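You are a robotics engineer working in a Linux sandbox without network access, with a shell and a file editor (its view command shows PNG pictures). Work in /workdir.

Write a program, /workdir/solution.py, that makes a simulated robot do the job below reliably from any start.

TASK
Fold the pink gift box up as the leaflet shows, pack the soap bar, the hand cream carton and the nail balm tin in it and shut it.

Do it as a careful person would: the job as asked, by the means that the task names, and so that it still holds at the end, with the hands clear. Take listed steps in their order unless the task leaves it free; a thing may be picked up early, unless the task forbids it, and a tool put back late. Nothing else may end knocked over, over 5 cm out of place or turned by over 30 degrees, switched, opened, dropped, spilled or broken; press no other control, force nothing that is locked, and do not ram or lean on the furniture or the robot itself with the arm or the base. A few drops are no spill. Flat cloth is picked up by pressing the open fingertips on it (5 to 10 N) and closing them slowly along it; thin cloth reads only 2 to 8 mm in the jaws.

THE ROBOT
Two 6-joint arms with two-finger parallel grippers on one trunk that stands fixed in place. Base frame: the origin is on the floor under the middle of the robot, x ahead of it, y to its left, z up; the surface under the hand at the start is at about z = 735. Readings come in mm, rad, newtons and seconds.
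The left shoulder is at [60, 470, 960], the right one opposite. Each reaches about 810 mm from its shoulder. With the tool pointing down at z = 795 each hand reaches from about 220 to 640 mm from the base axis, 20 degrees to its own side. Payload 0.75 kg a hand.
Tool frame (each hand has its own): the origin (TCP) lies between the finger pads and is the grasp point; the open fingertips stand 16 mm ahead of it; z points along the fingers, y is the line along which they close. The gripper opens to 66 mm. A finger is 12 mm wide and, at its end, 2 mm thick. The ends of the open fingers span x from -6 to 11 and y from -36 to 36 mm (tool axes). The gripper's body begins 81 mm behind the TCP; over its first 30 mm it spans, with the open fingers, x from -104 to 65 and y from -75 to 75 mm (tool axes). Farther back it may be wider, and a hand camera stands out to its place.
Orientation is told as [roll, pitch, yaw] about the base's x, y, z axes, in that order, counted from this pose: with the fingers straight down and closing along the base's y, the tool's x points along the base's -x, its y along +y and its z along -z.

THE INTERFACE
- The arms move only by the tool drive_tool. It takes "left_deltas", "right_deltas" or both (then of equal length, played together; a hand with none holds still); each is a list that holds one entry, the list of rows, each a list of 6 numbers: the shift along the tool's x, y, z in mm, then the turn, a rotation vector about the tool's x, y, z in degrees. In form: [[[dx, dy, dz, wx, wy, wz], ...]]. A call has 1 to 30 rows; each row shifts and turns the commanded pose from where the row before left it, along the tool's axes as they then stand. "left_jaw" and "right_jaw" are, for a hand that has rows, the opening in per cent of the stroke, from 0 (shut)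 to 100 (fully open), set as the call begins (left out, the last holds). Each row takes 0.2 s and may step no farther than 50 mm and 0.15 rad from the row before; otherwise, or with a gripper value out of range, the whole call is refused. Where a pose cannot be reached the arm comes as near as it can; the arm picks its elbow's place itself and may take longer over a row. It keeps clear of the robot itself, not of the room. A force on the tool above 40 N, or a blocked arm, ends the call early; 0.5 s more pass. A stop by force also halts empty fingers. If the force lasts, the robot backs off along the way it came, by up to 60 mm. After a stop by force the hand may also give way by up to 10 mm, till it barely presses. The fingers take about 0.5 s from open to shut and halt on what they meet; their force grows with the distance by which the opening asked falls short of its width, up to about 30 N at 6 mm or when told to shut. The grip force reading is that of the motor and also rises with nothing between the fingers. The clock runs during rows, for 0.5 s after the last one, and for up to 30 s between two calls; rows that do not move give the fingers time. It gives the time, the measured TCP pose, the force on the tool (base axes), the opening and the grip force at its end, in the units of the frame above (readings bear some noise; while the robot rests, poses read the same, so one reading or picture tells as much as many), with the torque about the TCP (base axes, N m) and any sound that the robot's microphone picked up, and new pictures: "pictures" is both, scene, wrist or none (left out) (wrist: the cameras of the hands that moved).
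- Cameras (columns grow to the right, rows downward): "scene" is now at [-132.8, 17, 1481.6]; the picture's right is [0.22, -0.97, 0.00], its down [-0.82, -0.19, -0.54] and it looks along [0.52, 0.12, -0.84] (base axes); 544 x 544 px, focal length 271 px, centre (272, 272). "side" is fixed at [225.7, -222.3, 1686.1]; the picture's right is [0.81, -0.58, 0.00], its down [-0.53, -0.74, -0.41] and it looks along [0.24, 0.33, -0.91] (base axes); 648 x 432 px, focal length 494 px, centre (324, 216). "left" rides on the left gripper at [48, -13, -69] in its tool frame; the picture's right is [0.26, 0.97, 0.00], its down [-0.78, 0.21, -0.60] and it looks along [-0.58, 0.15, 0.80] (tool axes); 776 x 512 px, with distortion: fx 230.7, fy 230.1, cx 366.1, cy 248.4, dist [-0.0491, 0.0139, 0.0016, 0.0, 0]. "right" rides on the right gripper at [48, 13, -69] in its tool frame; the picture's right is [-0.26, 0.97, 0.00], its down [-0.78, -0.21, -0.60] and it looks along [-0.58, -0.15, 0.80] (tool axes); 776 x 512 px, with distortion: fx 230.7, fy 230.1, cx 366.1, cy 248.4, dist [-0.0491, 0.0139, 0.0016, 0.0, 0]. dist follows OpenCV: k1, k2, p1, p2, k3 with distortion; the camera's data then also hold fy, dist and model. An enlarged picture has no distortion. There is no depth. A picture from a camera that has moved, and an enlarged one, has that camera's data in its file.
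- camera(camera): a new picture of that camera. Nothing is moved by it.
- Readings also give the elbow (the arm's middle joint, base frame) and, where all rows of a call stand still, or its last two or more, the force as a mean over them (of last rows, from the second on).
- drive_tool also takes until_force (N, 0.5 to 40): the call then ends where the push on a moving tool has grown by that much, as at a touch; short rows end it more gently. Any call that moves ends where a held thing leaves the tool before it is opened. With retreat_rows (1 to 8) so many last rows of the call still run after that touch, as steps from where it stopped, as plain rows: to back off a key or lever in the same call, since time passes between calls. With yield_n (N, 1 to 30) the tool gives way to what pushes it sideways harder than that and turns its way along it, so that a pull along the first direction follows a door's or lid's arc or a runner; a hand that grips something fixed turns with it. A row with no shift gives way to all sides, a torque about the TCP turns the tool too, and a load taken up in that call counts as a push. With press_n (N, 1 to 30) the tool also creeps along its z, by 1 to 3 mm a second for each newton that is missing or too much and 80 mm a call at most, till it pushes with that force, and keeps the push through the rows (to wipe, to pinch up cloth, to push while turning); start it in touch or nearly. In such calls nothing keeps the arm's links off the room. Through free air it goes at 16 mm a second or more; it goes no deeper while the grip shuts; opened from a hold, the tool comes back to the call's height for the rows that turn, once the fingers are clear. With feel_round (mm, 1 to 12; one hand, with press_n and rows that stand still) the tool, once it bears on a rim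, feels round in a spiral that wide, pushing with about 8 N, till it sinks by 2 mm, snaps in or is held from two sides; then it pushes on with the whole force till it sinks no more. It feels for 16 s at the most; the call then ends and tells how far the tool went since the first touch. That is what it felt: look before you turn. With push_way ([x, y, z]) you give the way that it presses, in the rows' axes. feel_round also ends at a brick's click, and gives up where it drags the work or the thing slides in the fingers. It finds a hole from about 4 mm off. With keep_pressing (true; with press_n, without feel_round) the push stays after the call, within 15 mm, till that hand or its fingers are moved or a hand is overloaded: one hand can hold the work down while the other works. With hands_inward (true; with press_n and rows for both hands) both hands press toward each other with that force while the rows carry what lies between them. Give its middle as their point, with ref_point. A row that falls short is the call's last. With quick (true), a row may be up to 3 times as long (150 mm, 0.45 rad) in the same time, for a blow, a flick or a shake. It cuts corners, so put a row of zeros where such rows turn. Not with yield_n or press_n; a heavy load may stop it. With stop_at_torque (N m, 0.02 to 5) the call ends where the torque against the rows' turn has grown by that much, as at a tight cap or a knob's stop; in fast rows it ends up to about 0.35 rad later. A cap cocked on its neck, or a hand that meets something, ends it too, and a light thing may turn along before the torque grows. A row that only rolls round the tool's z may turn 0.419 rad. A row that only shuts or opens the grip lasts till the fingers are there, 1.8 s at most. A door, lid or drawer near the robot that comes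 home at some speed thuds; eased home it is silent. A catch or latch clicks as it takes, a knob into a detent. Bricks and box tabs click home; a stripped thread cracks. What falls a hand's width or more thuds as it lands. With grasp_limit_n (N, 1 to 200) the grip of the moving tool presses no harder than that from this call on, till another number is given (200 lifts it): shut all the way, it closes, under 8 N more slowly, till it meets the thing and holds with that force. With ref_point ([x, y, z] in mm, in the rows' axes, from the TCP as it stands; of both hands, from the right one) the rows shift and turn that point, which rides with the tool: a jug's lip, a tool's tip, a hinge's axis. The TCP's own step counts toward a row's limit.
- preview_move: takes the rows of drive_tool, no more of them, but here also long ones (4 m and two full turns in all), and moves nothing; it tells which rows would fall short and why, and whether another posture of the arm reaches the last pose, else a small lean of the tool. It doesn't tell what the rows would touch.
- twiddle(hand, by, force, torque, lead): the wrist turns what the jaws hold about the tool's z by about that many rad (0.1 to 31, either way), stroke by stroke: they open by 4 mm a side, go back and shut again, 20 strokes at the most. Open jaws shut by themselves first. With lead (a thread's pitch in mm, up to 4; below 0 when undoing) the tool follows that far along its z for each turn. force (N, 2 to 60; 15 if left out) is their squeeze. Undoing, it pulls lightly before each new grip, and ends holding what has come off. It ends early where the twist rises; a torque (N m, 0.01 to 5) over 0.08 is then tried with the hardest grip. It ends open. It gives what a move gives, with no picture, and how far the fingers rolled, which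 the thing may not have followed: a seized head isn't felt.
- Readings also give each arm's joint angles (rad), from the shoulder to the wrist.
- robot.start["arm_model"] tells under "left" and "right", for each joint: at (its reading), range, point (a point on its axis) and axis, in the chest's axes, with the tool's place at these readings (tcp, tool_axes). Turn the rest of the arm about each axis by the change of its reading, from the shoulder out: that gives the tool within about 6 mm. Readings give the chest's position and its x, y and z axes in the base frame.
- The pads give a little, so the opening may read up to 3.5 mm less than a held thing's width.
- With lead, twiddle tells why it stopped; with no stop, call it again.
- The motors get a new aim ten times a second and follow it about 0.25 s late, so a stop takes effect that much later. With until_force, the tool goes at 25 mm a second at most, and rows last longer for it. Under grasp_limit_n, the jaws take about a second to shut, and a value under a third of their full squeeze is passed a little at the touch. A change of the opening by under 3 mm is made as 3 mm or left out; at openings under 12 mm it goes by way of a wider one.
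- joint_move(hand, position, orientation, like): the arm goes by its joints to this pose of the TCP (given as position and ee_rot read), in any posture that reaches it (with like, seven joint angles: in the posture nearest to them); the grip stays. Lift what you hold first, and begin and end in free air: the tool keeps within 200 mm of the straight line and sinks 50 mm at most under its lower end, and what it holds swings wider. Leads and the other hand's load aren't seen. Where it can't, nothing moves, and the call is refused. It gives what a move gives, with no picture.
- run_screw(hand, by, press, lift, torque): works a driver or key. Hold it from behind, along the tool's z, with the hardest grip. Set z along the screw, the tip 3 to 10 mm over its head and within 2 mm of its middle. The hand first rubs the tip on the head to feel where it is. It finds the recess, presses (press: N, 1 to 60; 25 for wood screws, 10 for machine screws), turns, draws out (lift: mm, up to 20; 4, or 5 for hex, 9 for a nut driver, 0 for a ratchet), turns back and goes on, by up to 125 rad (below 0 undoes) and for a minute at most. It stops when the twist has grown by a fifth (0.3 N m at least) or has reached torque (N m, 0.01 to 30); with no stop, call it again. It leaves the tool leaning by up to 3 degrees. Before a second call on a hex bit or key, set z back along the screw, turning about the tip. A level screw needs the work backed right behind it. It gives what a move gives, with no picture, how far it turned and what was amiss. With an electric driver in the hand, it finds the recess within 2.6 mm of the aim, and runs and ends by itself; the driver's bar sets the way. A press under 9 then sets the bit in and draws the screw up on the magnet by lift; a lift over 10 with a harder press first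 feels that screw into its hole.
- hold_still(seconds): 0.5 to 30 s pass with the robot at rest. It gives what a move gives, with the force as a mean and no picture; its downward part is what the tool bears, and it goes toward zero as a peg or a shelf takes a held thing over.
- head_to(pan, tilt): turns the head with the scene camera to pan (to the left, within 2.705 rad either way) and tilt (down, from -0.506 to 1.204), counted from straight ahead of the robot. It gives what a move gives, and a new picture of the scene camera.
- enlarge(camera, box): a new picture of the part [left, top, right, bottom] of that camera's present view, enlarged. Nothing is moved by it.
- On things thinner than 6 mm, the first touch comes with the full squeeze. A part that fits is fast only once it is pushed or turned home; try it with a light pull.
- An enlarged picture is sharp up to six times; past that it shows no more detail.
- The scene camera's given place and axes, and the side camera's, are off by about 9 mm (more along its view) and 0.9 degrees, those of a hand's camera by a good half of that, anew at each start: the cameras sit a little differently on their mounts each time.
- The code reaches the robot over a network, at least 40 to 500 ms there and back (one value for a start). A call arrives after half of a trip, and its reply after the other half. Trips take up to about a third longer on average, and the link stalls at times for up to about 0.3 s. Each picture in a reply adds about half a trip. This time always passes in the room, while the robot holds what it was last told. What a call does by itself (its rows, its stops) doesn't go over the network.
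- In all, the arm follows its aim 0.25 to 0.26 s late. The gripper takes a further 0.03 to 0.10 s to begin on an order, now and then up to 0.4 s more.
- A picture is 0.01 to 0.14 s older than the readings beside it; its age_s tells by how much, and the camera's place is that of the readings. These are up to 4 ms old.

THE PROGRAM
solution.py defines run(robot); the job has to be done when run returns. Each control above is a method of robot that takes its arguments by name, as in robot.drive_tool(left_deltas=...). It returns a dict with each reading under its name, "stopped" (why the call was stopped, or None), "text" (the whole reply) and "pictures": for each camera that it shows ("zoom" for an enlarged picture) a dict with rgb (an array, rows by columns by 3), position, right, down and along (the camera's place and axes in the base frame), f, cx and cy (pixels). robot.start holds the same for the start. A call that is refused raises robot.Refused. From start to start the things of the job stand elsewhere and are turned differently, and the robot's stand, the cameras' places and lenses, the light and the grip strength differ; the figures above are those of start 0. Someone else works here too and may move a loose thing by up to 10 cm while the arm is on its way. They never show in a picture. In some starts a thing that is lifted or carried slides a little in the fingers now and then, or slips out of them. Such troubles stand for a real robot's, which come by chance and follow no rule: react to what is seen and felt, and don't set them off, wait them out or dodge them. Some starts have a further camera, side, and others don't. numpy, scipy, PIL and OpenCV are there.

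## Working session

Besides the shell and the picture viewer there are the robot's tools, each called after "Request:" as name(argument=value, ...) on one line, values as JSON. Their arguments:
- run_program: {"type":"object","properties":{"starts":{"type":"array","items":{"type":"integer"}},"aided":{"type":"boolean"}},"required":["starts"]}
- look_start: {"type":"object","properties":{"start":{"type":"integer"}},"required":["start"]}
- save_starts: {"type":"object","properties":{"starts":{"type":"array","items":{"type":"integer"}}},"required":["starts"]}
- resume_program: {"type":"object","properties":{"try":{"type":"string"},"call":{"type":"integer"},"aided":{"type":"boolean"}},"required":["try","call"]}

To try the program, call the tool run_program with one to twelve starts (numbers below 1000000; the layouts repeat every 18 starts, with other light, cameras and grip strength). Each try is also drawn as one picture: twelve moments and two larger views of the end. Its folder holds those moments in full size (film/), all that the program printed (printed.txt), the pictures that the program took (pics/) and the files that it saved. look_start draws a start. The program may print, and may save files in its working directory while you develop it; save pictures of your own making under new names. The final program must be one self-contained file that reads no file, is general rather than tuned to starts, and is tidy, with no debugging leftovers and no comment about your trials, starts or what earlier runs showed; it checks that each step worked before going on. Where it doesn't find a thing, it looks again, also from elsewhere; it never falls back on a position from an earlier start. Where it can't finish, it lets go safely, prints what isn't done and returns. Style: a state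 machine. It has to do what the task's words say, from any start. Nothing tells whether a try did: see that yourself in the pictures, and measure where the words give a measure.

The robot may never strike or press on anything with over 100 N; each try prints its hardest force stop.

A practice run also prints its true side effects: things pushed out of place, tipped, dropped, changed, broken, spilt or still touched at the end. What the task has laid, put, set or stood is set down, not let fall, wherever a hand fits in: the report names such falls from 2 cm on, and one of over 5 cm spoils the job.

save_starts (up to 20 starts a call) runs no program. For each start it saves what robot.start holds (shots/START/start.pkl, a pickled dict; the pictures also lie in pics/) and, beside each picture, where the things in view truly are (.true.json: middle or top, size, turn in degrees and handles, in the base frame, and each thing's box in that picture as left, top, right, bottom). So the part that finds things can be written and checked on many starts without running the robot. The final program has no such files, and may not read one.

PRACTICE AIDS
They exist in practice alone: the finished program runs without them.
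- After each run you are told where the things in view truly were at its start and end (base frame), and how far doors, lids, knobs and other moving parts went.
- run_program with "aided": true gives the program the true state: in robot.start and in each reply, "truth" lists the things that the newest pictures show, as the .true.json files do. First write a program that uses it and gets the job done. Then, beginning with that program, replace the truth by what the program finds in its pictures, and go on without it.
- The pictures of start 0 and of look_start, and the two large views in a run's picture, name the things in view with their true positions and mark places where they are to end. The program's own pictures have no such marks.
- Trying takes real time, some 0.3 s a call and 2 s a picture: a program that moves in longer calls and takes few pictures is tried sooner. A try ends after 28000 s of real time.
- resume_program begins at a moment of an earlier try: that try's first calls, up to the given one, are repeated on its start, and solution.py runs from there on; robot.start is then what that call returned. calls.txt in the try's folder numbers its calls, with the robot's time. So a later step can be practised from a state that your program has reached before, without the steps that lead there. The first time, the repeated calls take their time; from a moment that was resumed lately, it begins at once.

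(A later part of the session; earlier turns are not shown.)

```bash
ls /tmp/bash_jobs.1000/765ba1bcab85; cat /tmp/bash_jobs.1000/765ba1bcab85/stdout | tail -60; cat /tmp/bash_jobs.1000/765ba1bcab85/rc; ps aux | grep python | head
```

```text
pid
stderr
stdout
waiter
agent     6356  0.0  0.0   3660  2400 ?        S    02:03   0:00 xargs -P2 -I{} timeout 900 python3 /workdir/dev/fake.py {}
agent     6365  0.0  0.0   7696  3224 ?        S    02:06   0:00 timeout 900 python3 /workdir/dev/fake.py 16
agent     6392  0.0  0.0   4320  2640 ?        S    02:13   0:00 grep pythoncat: /tmp/bash_jobs.1000/765ba1bcab85/rc: No such file or directory
```

```bash
cd /workdir; ls; wc -l src/*.py dev/*.py; cat mk.sh dry.sh lg.sh drysum.py
```

```text
__pycache__
dev
dry.sh
drysum.py
lg.sh
mk.sh
old
pics
runs
sheet.py
shots
solution.py
src
start0
tmp
   159 src/a_base.py
   142 src/b_arm.py
   102 src/c_motion.py
    53 src/d_finger.py
   132 src/e_box.py
   266 src/f_plan.py
   152 src/g_scene.py
   461 src/h_moves.py
    75 src/i_pack.py
   111 src/k_watch.py
   196 src/m_job.py
   132 dev/devkit.py
     4 dev/e1.py
     8 dev/e2.py
    50 dev/fake.py
    34 dev/kin.py
    51 dev/lib0.py
   526 dev/prim.py
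     2 dev/sub.py
  2656 total
#!/bin/bash
# mk.sh experiment.py [checkpoint.pkl]
cat src/[a-z]_*.py dev/devkit.py $1 > solution.py
if [ -n "$2" ]; then python3 -c "
import base64,sys,re
f='$2'; n=re.search(r'_(\d+)\.pkl',f).group(1)
print('CK=',base64.b64encode(open(f,'rb').read())); print('CKN=',n); print(f,'call',n,file=sys.stderr)" >> solution.py; fi
python3 -m py_compile solution.py
#!/bin/bash
export OMP_NUM_THREADS=1 OPENBLAS_NUM_THREADS=1
echo ${@:-$(seq 0 17)} | tr ' ' '\n' | xargs -P2 -I{} timeout 900 python3 /workdir/dev/fake.py {}
#!/bin/bash
# lg.sh start [run]
d=$(ls -d /workdir/runs/${2:-*}_start$1 | tail -1)
grep -v "^cal\|^\[" $d/out.txt | sed -E 's/(fro|rim|inn|lfe|lbe|rfe|rbe)=(8[6-9]|9[0-2]) ?//g; s/ +/ /g; s/cpu=[0-9]+ //; s/\[ /[/g; s/ \]/]/g; s/ \[\]//; '"s/'//g" | cut -c1-${W:-170}
import sys,re
for L in sys.argv[1:] or range(18):
    out=[]; t=open(f'/tmp/fake/{L}/out.txt').read().split('\n'); st=''
    for l in t:
        m=re.match(r'(.*) costs (\S+)',l)
        if m: out.append(''.join(w[0] for w in m[1].split() if w!='the')+('%.0f'%float(m[2])))
        if l.startswith('station'): st=re.sub(r'[ .]+',',',l[9:l.index(']')].strip(' .'))
        if 'move the box' in l: out.append('['+st+']')
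    print(L,' '.join(out),[l for l in t if l][-1][:90])
```

```bash
cd /workdir; python3 drysum.py 4 8 13 7 16 12; cat src/a_base.py src/b_arm.py
```

```text
4 fl1 fl1 frinf [327,140,-84] fr1 fr1 frfe2 flbe4 flfe7 frbeinf [303,92,-44] frbe1 rfwinf [363,76,-44] rfw3 bfwtinf [291,44,-4] bfwt2 rfwi6 Trouble: the right hand finds no free way
8 fl2 fl1 fr17 [351,268,-84] fr1 fr1 flbe5 flfe5 frfeinf [303,220,4] frbe1 frfe2 rfwinf [339,236,-28] rfw2 bfwtinf [291,76,4] bfwt4 rfwi4 fbw5 frw4 flwinf [339,220,-60] flw0 flw0 frw4 ff1 ff4 sbu0 phcc0 psb0 pnbt3 slinf [327,172,-44] sl5 DONE 556 1395.2 204.1
13 fl1 fl1 fr2 [315,220,-92] fr1 fr1 flbe5 flfe9 [363,156,-76] flfe4 frbe4 frfeinf [291,140,-68] frfe2 rfwinf [363,140,-44] rfw3 bfwtinf [291,44,-4] bfwt2 rfwi6 Trouble: the right hand finds no free way
7 fr2 fr3 fl7 fl4 frbe1 flbe1 frfe8 [339,220,4] frfe1 flfe3 rfw3 bfwtinf [291,44,-4] bfwt2 rfwi6 Trouble: the right hand finds no free way
16 fl1 fl1 fr2 fr2 flbe6 flfeinf [387,220,-44] frbe1 flfe1 frfeinf [363,252,-4] frfe1 rfw2 bfwtinf [399,236,-84] bfwt6 rfwi8 [327,140,-60] rfwi3 fbw2 flw0 flw0 frw10 [315,268,-84] frw1 frw3 ff2 ff4 sbu0 phccinf [303,108,-52] phcc2 psb0 pnbt3 slinf station [327. 156. -44.] 0.7 3.9 0.0 5909
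12 fr4 fr4 flinf [291,156,-76] fl1 fl1 flbe4 frfe5 flfeinf [363,156,-12] frbe1 flfe1 rfw3 bfwtinf [291,44,-4] bfwt2 rfwi6 Trouble: the right hand finds no free way
import re
from functools import cached_property, lru_cache
from itertools import islice, product

import cv2
import numpy as np
from scipy.ndimage import gaussian_filter1d, map_coordinates
from scipy.optimize import least_squares
from scipy.spatial import ConvexHull
from scipy.spatial.distance import cdist
from scipy.spatial.transform import Rotation

TABLE = 735.0
SIDES = ("left", "right")
UP = np.array([0.0, 0.0, 1.0])
TOOL_DOWN = np.diag([-1.0, 1.0, -1.0])


class Trouble(Exception):
    """A step could not be done."""


def vec(*values):
    return np.array(values, float)


def unit(v):
    return np.asarray(v, float) / np.linalg.norm(v, axis=-1, keepdims=True)


def cross(a, b):
    return vec(a[1] * b[2] - a[2] * b[1], a[2] * b[0] - a[0] * b[2], a[0] * b[1] - a[1] * b[0])


def rot(w):
    return cv2.Rodrigues(np.array(w, float))[0]


def rotvec(R):
    s = 0.5 * vec(R[2, 1] - R[1, 2], R[0, 2] - R[2, 0], R[1, 0] - R[0, 1])
    sine, cosine = np.linalg.norm(s), 0.5 * (np.trace(R) - 1)
    if cosine < -0.9:
        return Rotation.from_matrix(R).as_rotvec()
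    return s if sine < 1e-9 else s / sine * np.arctan2(sine, cosine)


def turn(axis, degrees):
    return rot(unit(axis) * np.radians(degrees))


def sind(degrees):
    return np.sin(np.radians(degrees))


def cosd(degrees):
    return np.cos(np.radians(degrees))


def tand(degrees):
    return np.tan(np.radians(degrees))


def axes_of(z, y):
    """Tool axes with the fingers along z that close as nearly as can be along y."""
    z = unit(z)
    y = unit(y - z * (y @ z))
    return np.c_[cross(y, z), y, z]


def pointing(azimuth, lean=90):
    """The direction that leans from straight down toward an azimuth."""
    return vec(cosd(azimuth) * sind(lean), sind(azimuth) * sind(lean), -cosd(lean))


def bearing_of(v):
    return np.degrees(np.arctan2(v[1], v[0]))


class Pose:
    """A rigid placement: position p in mm and rotation R."""

    def __init__(self, p=(0, 0, 0), R=None):
        self.p = np.array(p, float)
        self.R = np.eye(3) if R is None else np.array(R, float)

    def __matmul__(self, other):
        return Pose(self.p + self.R @ other.p, self.R @ other.R)

    def __call__(self, points):
        return np.asarray(points, float) @ self.R.T + self.p

    def inv(self):
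        return Pose(-self.R.T @ self.p, self.R.T)

    def shifted(self, shift):
        return Pose(self.p + shift, self.R)

    def nudged(self, twist):
        return Pose(self.p + twist[:3], rot(twist[3:]) @ self.R)

    def twist_to(self, other):
        return np.r_[other.p - self.p, rotvec(other.R @ self.R.T)]


def pivot(point, axis, degrees):
    """The turn about an axis through a point."""
    R = turn(axis, degrees)
    return Pose(point - R @ point, R)


class View:
    """A picture with its lens and its place (axes: right, down, along)."""

    def __init__(self, picture, pose=None):
        self.rgb = picture["rgb"]
        self.size = self.rgb.shape[1::-1]
        self.focal = vec(picture["f"], picture.get("fy", picture["f"]))
        self.centre = vec(picture["cx"], picture["cy"])
        self.dist = picture.get("dist")
        axes = np.c_[picture["right"], picture["down"], picture["along"]]
        self.pose = pose or Pose(picture["position"], Rotation.from_matrix(axes).as_matrix())
        self.smooth = cv2.GaussianBlur(self.rgb.astype(np.float32), (0, 0), 0.8)
        self.light = self.smooth.mean(2)
        self.pink = self.tint(vec(1, -2, 1) / 3)

    def tint(self, weights):
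        """A difference of the colour channels, apart from brightness."""
        return self.smooth @ np.float32(weights) / (self.light + 10)

    def project(self, points, pose=None):
        pose = pose or self.pose
        local = (np.asarray(points, float) - pose.p) @ pose.R
        xy = local[..., :2] / np.maximum(local[..., 2:], 1.0)
        if self.dist is not None:
            k1, k2, p1, p2, _ = self.dist
            x, y = xy[..., 0], xy[..., 1]
            r2 = x * x + y * y
            gain = 1 + k1 * r2 + k2 * r2 * r2
            xy = np.stack([x * gain + 2 * p1 * x * y + p2 * (r2 + 2 * x * x),
                           y * gain + 2 * p2 * x * y + p1 * (r2 + 2 * y * y)], -1)
        return xy * self.focal + self.centre

    def shows(self, points, pose=None, margin=2):
        pose = pose or self.pose
        local = (np.asarray(points, float) - pose.p) @ pose.R
        uv = self.project(points, pose)
        ahead = np.linalg.norm(local, axis=-1) < 2.6 * local[..., 2]
        return ahead & (uv > margin).all(-1) & (uv < np.array(self.size) - margin).all(-1)

    def window(self, point, reach, pose):
        """The part of the picture that shows `reach` mm round a point."""
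        size = np.array(self.size)
        half = size / size[1] * np.clip(reach * self.focal[0] / max(1, (point - pose.p) @ pose.R[:, 2]), 40, size[1] / 2)
        middle = np.clip(self.project(point, pose), half, size - half)
        return np.r_[middle - half, middle + half]

    @staticmethod
    def sample(image, uv):
        return map_coordinates(image, [uv[..., 1] - 0.5, uv[..., 0] - 0.5], order=1, mode="nearest")


# ---------------------------------------------------------------- arms

TIP = vec(3.5, 0, 16)
WRIST = vec(0, 0, -100)
FULL_GAP = 66.0
JOINTS = [0, 1, 3, 4, 5, 6]
STIFFNESS = vec(250, 250, 230, 50, 120, 30) * 1000.0
FRICTION_LAG = vec(2.9, 13, 7, 2.5, 3.5, 2.3) / 1000.0
SHOULDER_FRICTION = 10.0
ERROR_SPREAD = np.r_[[0.03] * 6, [8.0] * 3, [0.006] * 3, [0.004] * 4, [0.6] * 3, [0.005] * 3]


class Arm:
    """Kinematics of one arm, the errors of its readings and the friction lag of its joints."""

    def __init__(self, side, start):
        model = start["arm_model"][side]
        chest = Pose(start["chest position"], np.array(start["chest axes"]).T)
        self.side = side
        self.sign = 1 if side == "left" else -1
        self.zero = np.array(model["at"])[JOINTS]
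        self.limits = np.array(model["range"])[JOINTS]
        self.pivots = chest(np.array(model["point"])[JOINTS])
        self.axes = unit(np.array(model["axis"])[JOINTS] @ chest.R.T)
        self.tool = chest @ Pose(model["tcp"], Rotation.from_matrix(np.array(model["tool_axes"]).T).as_matrix())
        self.errors = np.zeros(len(ERROR_SPREAD))
        self.mount = self.lens = None
        self.droop = np.zeros(6)
        self.laden = False
        self.read(start)
        self.rebase(self.reading)

    def read(self, reply):
        self.q = np.array(reply[self.side + "_joint angles"])[JOINTS]
        R = Rotation.from_euler("xyz", reply[self.side + "_ee_rot"]).as_matrix() @ TOOL_DOWN
        self.reading = Pose(reply[self.side + "_position"], R)
        self.gap = reply[self.side + "_finger_gap"]
        self.force = np.array(reply[self.side + "_wrist_force"])

    def rebase(self, aim):
        """Takes note of the pose from which the next rows count."""
        self.aim = aim
        self.q_goal = self.q.copy()
        self.heading = np.zeros(6)
        self.push = np.zeros(3)

    def frames(self, q):
        R, t = np.eye(3), np.zeros(3)
        pivots, axes = np.empty((6, 3)), np.empty((6, 3))
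        for i in range(6):
            pivots[i], axes[i] = R @ self.pivots[i] + t, R @ self.axes[i]
            step = rot(self.axes[i] * (q[i] - self.zero[i]))
            t = t + R @ (self.pivots[i] - step @ self.pivots[i])
            R = R @ step
        return Pose(t, R) @ self.tool, pivots, axes

    def jacobian(self, q):
        pose, pivots, axes = self.frames(q)
        return pose, np.vstack([np.cross(axes, pose.p - pivots).T, axes.T])

    def true_pose(self, q=None, errors=None):
        """Where the tool is at these joint readings, after offsets, sag and the stand's shift."""
        q = self.q if q is None else q
        errors = self.errors if errors is None else errors
        pose, pivots, axes = self.frames(q)
        weight_at = pivots[5] * 0.9 + 0.1 * pose.p
        levers = np.cross(weight_at - pivots[1:5], -UP)
        sag = (levers * axes[1:5]).sum(1) / vec(150, 150, 50, 50)
        pose = self.frames(q + errors[:6] + np.r_[0, errors[12:16] * sag, 0])[0]
        stand = rot(errors[9:12])
        return Pose(self.pivots[1] + errors[6:9] + stand @ (pose.p - self.pivots[1]), stand @ pose.R)

    def camera_pose(self, q=None, errors=None):
        errors = self.errors if errors is None else errors
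        return self.true_pose(q, errors) @ self.mount.nudged(errors[16:])

    def solve(self, goal, q, true=True):
        """Joint readings for a pose, and by how many mm they miss it."""
        weights = vec(1, 1, 1, 200, 200, 200)
        q = np.array(q, float)
        for _ in range(40):
            pose, J = self.jacobian(q)
            miss = (self.true_pose(q) if true else pose).twist_to(goal) * weights
            if np.abs(miss).max() < 0.03:
                break
            J = J * weights[:, None]
            step = np.linalg.solve(J.T @ J + 4 * np.eye(6), J.T @ miss)
            q = np.clip(q + step * min(1, 0.4 / np.abs(step).max()), self.limits[:, 0], self.limits[:, 1])
        return q, np.linalg.norm(miss)

    def postures(self, p, R):
        """Closed form for many true poses: readings for both bends of the wrist, the wrist's distance, the elbow."""
        upper, fore = self.pivots[2] - self.pivots[1], self.pivots[4] - self.pivots[2]
        a, b = np.linalg.norm(upper), np.linalg.norm(fore)
        ahead0 = unit((upper + fore) * (1, 1, 0))
        bearing0 = np.arctan2(ahead0[1], ahead0[0])
        upper0, fore0 = np.arctan2(upper[2], upper @ ahead0), np.arctan2(fore[2], fore @ ahead0)
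        stand = rot(self.errors[9:12])
        R = stand.T @ R
        d = (p - self.pivots[1] - self.errors[6:9]) @ stand - np.linalg.norm(self.tool.p - self.pivots[4]) * R[..., 2]
        span = np.linalg.norm(d, axis=-1)
        bearing, rise = np.arctan2(d[..., 1], d[..., 0]), np.arcsin(d[..., 2] / span)
        upper = rise + np.arccos(np.clip((a * a + span ** 2 - b * b) / (2 * a * span), -1, 1))
        fore = rise - np.arccos(np.clip((b * b + span ** 2 - a * a) / (2 * b * span), -1, 1))

        def forearm(bearing, rise):
            ahead = np.stack([np.cos(bearing) * np.cos(rise), np.sin(bearing) * np.cos(rise), np.sin(rise)], -1)
            left = np.stack([-np.sin(bearing), np.cos(bearing), 0 * bearing], -1)
            return np.stack([ahead, left, np.cross(ahead, left)], -2)
        straight = forearm(bearing0, fore0) @ self.frames(np.r_[self.zero[:3], 0, 0, 0])[0].R
        M = forearm(bearing, fore) @ R @ straight.T
        q = np.stack([self.zero[0] - self.sign * (bearing - bearing0), self.zero[1] - (upper - upper0),
                      self.zero[2] - (fore - upper) + (fore0 - upper0),
                      -self.sign * np.arctan2(M[..., 1, 0], -M[..., 2, 0]), np.arccos(np.clip(M[..., 0, 0], -1, 1)),
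                      -self.sign * np.arctan2(M[..., 0, 1], M[..., 0, 2])], -1)
        q = np.stack([q, q * vec(1, 1, 1, 1, -1, 1) + vec(0, 0, 0, np.pi, 0, np.pi)]) - self.errors[:6]
        elbow = self.pivots[1] + a * forearm(bearing, upper)[..., 0, :]
        return (q + np.pi) % (2 * np.pi) - np.pi, span, elbow

    def aims(self, path, pushes):
        """Poses to command, which lead the path by the friction lag and press with the given forces."""
        aims = []
        for q, push in zip(path, pushes):
            moving = np.abs(q - self.q_goal) > 0.0008
            self.heading = np.where(moving, np.sign(q - self.q_goal), self.heading)
            self.q_goal = np.where(moving, q, self.q_goal)
            pose, J = self.jacobian(q)
            lag = FRICTION_LAG * vec(1, 0.034 * np.linalg.norm((pose(WRIST) - self.pivots[1])[:2]) / 13, 1, 1, 1, 1)
            if push[2] < -9 and self.heading[1] * J[2, 1] > 0:
                push = push - SHOULDER_FRICTION * UP
            torque = J[:3].T @ push + J[3:].T @ cross(pose.R @ TIP, push)
            aims.append(self.frames(q + self.heading * lag + torque / STIFFNESS)[0].nudged(self.droop))
        self.q_goal, self.push = np.array(path[-1]), np.array(pushes[-1], float)
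        return aims

    def learn_droop(self, gain):
        """After a free move: takes up a share of what the tool still misses."""
        miss = self.frames(self.q)[0].twist_to(self.frames(self.q_goal)[0])
        if np.linalg.norm(miss[:3]) < 20:
            self.droop += gain * miss * vec(1, 1, 1, 0.5, 0.5, 0.5)
```

```bash
cd /workdir; cat src/c_motion.py src/d_finger.py src/e_box.py
```

```text
# ---------------------------------------------------------------- motion

JOINT_PACE = vec(1.6, 1.6, 1.3, 0.8, 0.8, 0.8)


def tool_pose(point, R, at=TIP):
    """The tool pose that puts the tool's point `at` on `point`."""
    return Pose(np.asarray(point, float) - R @ at, R)


class Motion:
    """Turns paths of true tool poses into the robot's rows."""

    def __init__(self, robot):
        self.robot = robot
        self.arms = {side: Arm(side, robot.start) for side in SIDES}
        self.clicks = 0

    def note(self, reply):
        self.clicks += str(reply.get("heard", "")).count("click")
        for arm in self.arms.values():
            arm.read(reply)
        return reply

    def line(self, arm, poses, speed, q=None):
        """Joint readings along straight pieces through the poses, `speed` mm a row at the fingertips."""
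        q = arm.q_goal if q is None else q
        here, path = arm.true_pose(q), []
        for goal in poses:
            start, end, w = here(TIP), goal(TIP), rotvec(goal.R @ here.R.T)
            count = int(max(1, np.ceil(np.linalg.norm(end - start) / speed), np.ceil(np.linalg.norm(w) * 200 / max(speed, 10))))
            for share in np.arange(1, count + 1) / count:
                q, miss = arm.solve(tool_pose(start + (end - start) * share, rot(w * share) @ here.R), q)
                if miss > 3:
                    raise Trouble(f"the {arm.side} hand can't reach {np.round(end)}")
                path.append(q)
            here = goal
        return path

    def play(self, arm, path, push=None, jaw=None, rest=1, free=False, **options):
        """Runs a joint path; `push` is a force in N, or one for each row. A free move teaches how the arm droops."""
        pushes = np.atleast_2d(arm.push if push is None else push)
        count = max(len(path), len(pushes)) + rest
        path = list(path) + [path[-1] if len(path) else arm.q_goal] * (count - len(path))
        aims = arm.aims(path, np.vstack([pushes, np.repeat(pushes[-1:], count - len(pushes), 0)]))
        if jaw is not None:
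            options[arm.side + "_jaw"] = float(np.clip(100 * jaw / FULL_GAP, 0, 100))
        while aims:
            rows, marks = self.rows(arm, aims)
            reply = self.note(self.robot.drive_tool(**{arm.side + "_deltas": [rows]}, **options))
            halt = reply["stopped"] or ("out of reach" in reply["text"] and "a pose was out of reach")
            if halt and "left the tool" not in halt:
                arm.rebase(arm.reading)
                raise Trouble(f"the {arm.side} hand was stopped: {halt}")
            if halt:
                row = re.search(r"row (\d+)", halt)
                marks = [0] + marks[:int(row.group(1)) - 1] if row else marks
                arm.aim = arm.reading
                if arm.laden:
                    arm.rebase(arm.reading)
                    raise Trouble(f"the {arm.side} hand has lost its load")
            aims = aims[marks[-1]:]
        if free and not arm.push.any():
            arm.learn_droop(0.5)

    @staticmethod
    def rows(arm, aims):
        """One call's rows toward the aims, and how many aims are reached after each row."""
        rows, marks, done = [], [], 0
        while len(rows) < 30 and done < len(aims):
            step, back = arm.aim.twist_to(aims[done]), arm.aim.R.T
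            parts = 1 + int(max(np.linalg.norm(step[:3]) / 48, np.linalg.norm(step[3:]) / 0.145))
            rows.append((np.r_[back @ step[:3], np.degrees(back @ step[3:])] / parts).tolist())
            arm.aim = arm.aim.nudged(step / parts)
            done += parts == 1
            marks.append(done)
        return rows, marks

    def move(self, arm, *poses, speed=20, free=False, **options):
        """Moves the tool in straight pieces through the poses."""
        path = self.line(arm, poses, speed)
        if free and path and speed > 8:
            last = path[-2] if len(path) > 1 else arm.q_goal
            path[-1:] = [last + (path[-1] - last) * share for share in (0.55, 0.85, 1.0)]
        self.play(arm, path, free=free, **options)

    def press(self, arm, force):
        self.play(arm, [], np.linspace(arm.push, -force * UP, 3))

    def wait(self, seconds):
        self.note(self.robot.hold_still(seconds=seconds))

    def settle(self, arm, goal, within=1.2, tries=4):
        """Corrects a free hand until its fingertips read close to the goal."""
        q = arm.solve(goal, arm.q)[0]
        for _ in range(tries):
            if np.linalg.norm(arm.true_pose()(TIP) - goal(TIP)) < within:
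                break
            arm.q_goal = arm.q.copy()
            self.play(arm, [(q + arm.q) / 2, q], free=True)


# ---------------------------------------------------------------- fingers in the hand cameras

def finger_corners(finger, gap=FULL_GAP, length=34.0):
    """Corners of the last `length` mm of a finger (+1 or -1) in the tool frame, the tip's four first."""
    tip = [(x, y, 0) for y in (-0.42, 1.29) for x in (-1.37, 8.33)]
    flare = [(-0.35, 0.095), (0.24, 0.095), (-0.377, 0.43), (0.206, 0.43)]
    root = [(x + dx * length, y + dy * length, -length) for (x, y, _), (dx, dy) in zip(tip, flare)]
    return (np.array(tip + root) + (0, gap / 2, 16)) * (1, finger, 1)


def steepest(profile, offsets):
    """Per row: the height and the interpolated place of the profile's peak."""
    best = profile.argmax(1)
    rows, k = np.arange(len(best)), np.clip(best, 1, profile.shape[1] - 2)
    before, peak, after = profile[rows, k - 1], profile[rows, k], profile[rows, k + 1]
    fine = np.clip(0.5 * (before - after) / np.minimum(before - 2 * peak + after, -1e-9), -1, 1)
    return np.where(best == k, peak, 0), offsets[k] + fine * (offsets[1] - offsets[0])


def find_mount(picture, sign):
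    """The hand camera's pose in the tool frame, from the outline of the open fingers."""
    along = unit(vec(-0.5778, 0.153 * sign, 0.8017))
    right = unit(cross(cross(along, vec(0.256 * sign, 0.9667, 0)), along))
    nominal = Pose((47.5, -12.6 * sign, -69.4), np.c_[right, cross(along, right), along])
    view, x = View(picture, nominal), np.zeros(6)
    for radius in (36, 24, 12, 6, 3, 3):
        pose, points, normals = nominal.nudged(x), [], []
        for corners in (finger_corners(1), finger_corners(-1)):
            uv = view.project(corners, pose)
            hull = ConvexHull(uv).vertices
            for a, b in zip(hull, np.roll(hull, -1)):
                length = np.linalg.norm(uv[b] - uv[a])
                if min(a, b) < 4 and length > 5:
                    for share in np.linspace(2 / length, 1 - 2 / length, int(min(12, length / 2.5))):
                        points.append(corners[a] + (corners[b] - corners[a]) * share)
                        normals.append((uv[b] - uv[a])[::-1] * (1, -1) / length)
        points, normals = np.array(points), np.array(normals)
        offsets = np.arange(-radius - 3, radius + 3.1, 0.5)
        uv = view.project(points, pose)
        light = view.sample(view.light, uv[:, None] + offsets[:, None] * normals[:, None])
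        rise, shift = steepest((light[:, 8:-4] - light[:, 4:-8]) * (light[:, :-12] < 100), offsets[6:-6])
        seen = rise > 20
        edges = uv + shift[:, None] * normals

        def misfit(x):
            across = ((view.project(points, nominal.nudged(x)) - edges) * normals).sum(1)
            return np.r_[across[seen], x[:3] / 10, x[3:] / 0.015]
        fit = least_squares(misfit, x, loss="soft_l1" if radius > 6 else "cauchy", f_scale=max(0.5, radius / 8),
                            x_scale=[1, 1, 1, 0.005, 0.005, 0.005])
        x = fit.x
    return nominal.nudged(x), (np.abs(fit.fun[:-6]) < 0.7).sum() / len(points)


# ---------------------------------------------------------------- the blank
# Box frame: origin on the table under the floor's middle, x to the right, y toward the lid.

CARD = 1.5
HALF_X, HALF_Y, HEIGHT = 86.0, 59.5, 52.0
SET_SHARE = 0.615  # the share of a bend that a crease keeps


def both_halves(half):
    return half + [(-x, y) for x, y in reversed(half)]


def make_panels():
    """name: (parent, a point of the hinge, the hinge's axis, outline in the flat blank)."""
    panels = {
        "floor": (None, (0, 59.5), (-1, 0), both_halves([(86, -59.5), (86, 59.5)])),
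        "front": ("floor", (0, -59.5), (-1, 0), both_halves([(86, -111.5), (86, -59.5)])),
        "rim": ("front", (0, -111.5), (-1, 0), both_halves([(84.4, -116.2), (84.4, -111.5)])),
        "inner": ("rim", (0, -116.2), (-1, 0), both_halves([(31, -167.1), (33, -169.2), (63, -169.2), (65, -167.1),
                                                             (82, -167.1), (84.4, -116.2)])),
        "back": ("floor", (0, 59.5), (1, 0), both_halves([(86, 59.5), (86, 111.5)])),
        "lid": ("back", (0, 111.5), (1, 0), both_halves([(82.6, 111.5), (82.6, 224)])),
        "flap": ("lid", (0, 224), (1, 0), both_halves([(78.5, 224), (66.6, 269.3)])),
    }
    for side, s in (("left", -1), ("right", 1)):
        def mirrored(outline, sy=1):
            return [(s * x, sy * y) for x, y in outline][::s * sy]
        ear = [(88, 57.2), (137.2, 57.2), (137.3, 96.2), (127.3, 116.4), (88, 116.4)]
        wing = [(82.6, 117.2), (92.5, 119.9), (100.4, 125.2), (107.6, 132.9), (115.9, 144.4), (127.6, 167.3),
                (127.6, 203), (82.6, 220.5)]
        wall = [(86, -57.2), (138.5, -57.2), (138.5, 57.2), (86, 57.2)]
        panels[side] = ("floor", (s * 86, 0), (0, -s), mirrored(wall))
        panels[side + " front ear"] = (side, (0, -57.2), (-1, 0), mirrored(ear, -1))
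        panels[side + " back ear"] = (side, (0, 57.2), (1, 0), mirrored(ear))
        panels[side + " wing"] = ("lid", (s * 82.6, 0), (0, -s), mirrored(wing))
    return panels


PANELS = make_panels()
OUTLINE = np.array(both_halves([
    (31, -167.1), (33, -169.2), (63, -169.2), (65, -167.1), (82, -167.1), (84.4, -116.6), (88, -116.4),
    (127.3, -116.4), (137.3, -96.2), (137.2, -57), (138.5, -57), (138.5, 57), (137.2, 57), (137.3, 96.2),
    (127.3, 116.4), (88, 116.4), (82.6, 117.2), (92.5, 119.9), (100.4, 125.2), (107.6, 132.9), (115.9, 144.4),
    (127.6, 167.3), (127.6, 203), (82.6, 220.5), (78.5, 224), (66.6, 269.3)]))


def outline_samples(polygon, step=4.0):
    """Points along a counter-clockwise polygon, clear of its corners, with the edges' directions."""
    points, directions = [], []
    for a, b in zip(polygon, np.roll(polygon, -1, 0)):
        length = np.linalg.norm(b - a)
        if length > 8:
            for share in np.linspace(2.5 / length, 1 - 2.5 / length, max(2, int(length / step))):
                points.append(a + (b - a) * share)
                directions.append((b - a) / length)
    return np.array(points), np.array(directions)


def box_pose(x, y, yaw):
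    return Pose((x, y, TABLE), turn(UP, yaw))


def panel_points(outline):
    """Points on a panel: close together along its rim, wider apart inside."""
    outline = np.array(outline, float)
    rim = [a + (b - a) * share for a, b in zip(outline, np.roll(outline, -1, 0))
           for share in np.arange(0, 1, 4 / max(4, np.linalg.norm(b - a)))]
    (x0, y0), (x1, y1) = outline.min(0), outline.max(0)
    inside = [(x, y) for x in np.arange(x0 + 5, x1, 9) for y in np.arange(y0 + 5, y1, 9)
              if cv2.pointPolygonTest(outline.astype(np.float32), (x, y), True) > 2]
    return np.c_[rim + inside, np.zeros(len(rim + inside))]


PANEL_POINTS = {name: panel_points(panel[3]) for name, panel in PANELS.items()}


class Carton:
    """The box: its place and the angle of each crease, from 0 (flat) to 90 degrees (folded).

    The floor's angle is that by which the box is rocked back onto its lid."""

    def __init__(self, pose, angles=None):
        self.pose = pose
        self.angles = dict(angles or dict.fromkeys(PANELS, 0.0))
        self.frames = {None: pose @ Pose(UP * CARD / 2)}

    def bent(self, changes):
        return Carton(self.pose, {**self.angles, **changes})

    def at(self, pose):
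        return Carton(pose, self.angles)

    def frame(self, name):
        """Takes a panel's points of the flat blank to where they are now."""
        if name not in self.frames:
            parent, point, axis, _ = PANELS[name]
            self.frames[name] = self.frame(parent) @ pivot(vec(*point, 0), vec(*axis, 0), self.angles[name])
        return self.frames[name]

    def points(self, names=PANELS):
        return np.vstack([self.frame(name)(PANEL_POINTS[name]) for name in names])


def fit_flat(view, box, radii):
    """The camera's pose from the flat blank's outline: pose, weight matrix, number of edge points met."""
    flat, directions = outline_samples(OUTLINE)
    points = box(np.c_[flat, np.full(len(flat), CARD)])
    onward = points + np.c_[directions, np.zeros(len(flat))] @ box.R.T
    x = np.zeros(6)
    for radius in radii:
        pose = view.pose.nudged(x)
        uv = view.project(points, pose)
        normals = unit(view.project(onward, pose) - uv + 1e-9)[:, ::-1] * (-1, 1)
        offsets = np.arange(-radius - 4, radius + 4.1, 0.5)
        lines = uv[:, None] + offsets[:, None] * normals[:, None]
        pink, light = view.sample(view.pink, lines), view.sample(view.light, lines)
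        drop = (pink[:, 4:-12] + pink[:, 6:-10] - pink[:, 10:-6] - pink[:, 12:-4]) / 2
        drop[(light[:, 16:] < 80) | (light[:, :-16] < 80)] = 0
        strength, shift = steepest(drop, offsets[8:-8])
        seen = (strength > 0.018) & view.shows(points, pose, radius + 4)
        edges = uv + shift[:, None] * normals

        def misfit(x):
            across = ((view.project(points[seen], view.pose.nudged(x)) - edges[seen]) * normals[seen]).sum(1)
            return np.r_[across, x[:3] / 30, x[3:] / 0.1]
        fit = least_squares(misfit, x, loss="soft_l1" if radius > 6 else "cauchy", f_scale=max(0.5, radius / 8),
                            x_scale=[1, 1, 1, 0.005, 0.005, 0.005])
        x = fit.x
    spread = 0.25 * np.linalg.inv(fit.jac.T @ fit.jac) + np.diag([0.3] * 3 + [0.001] * 3) ** 2
    return view.pose.nudged(x), np.linalg.cholesky(np.linalg.inv(spread)).T, int((np.abs(fit.fun[:-6]) < 1).sum())
```

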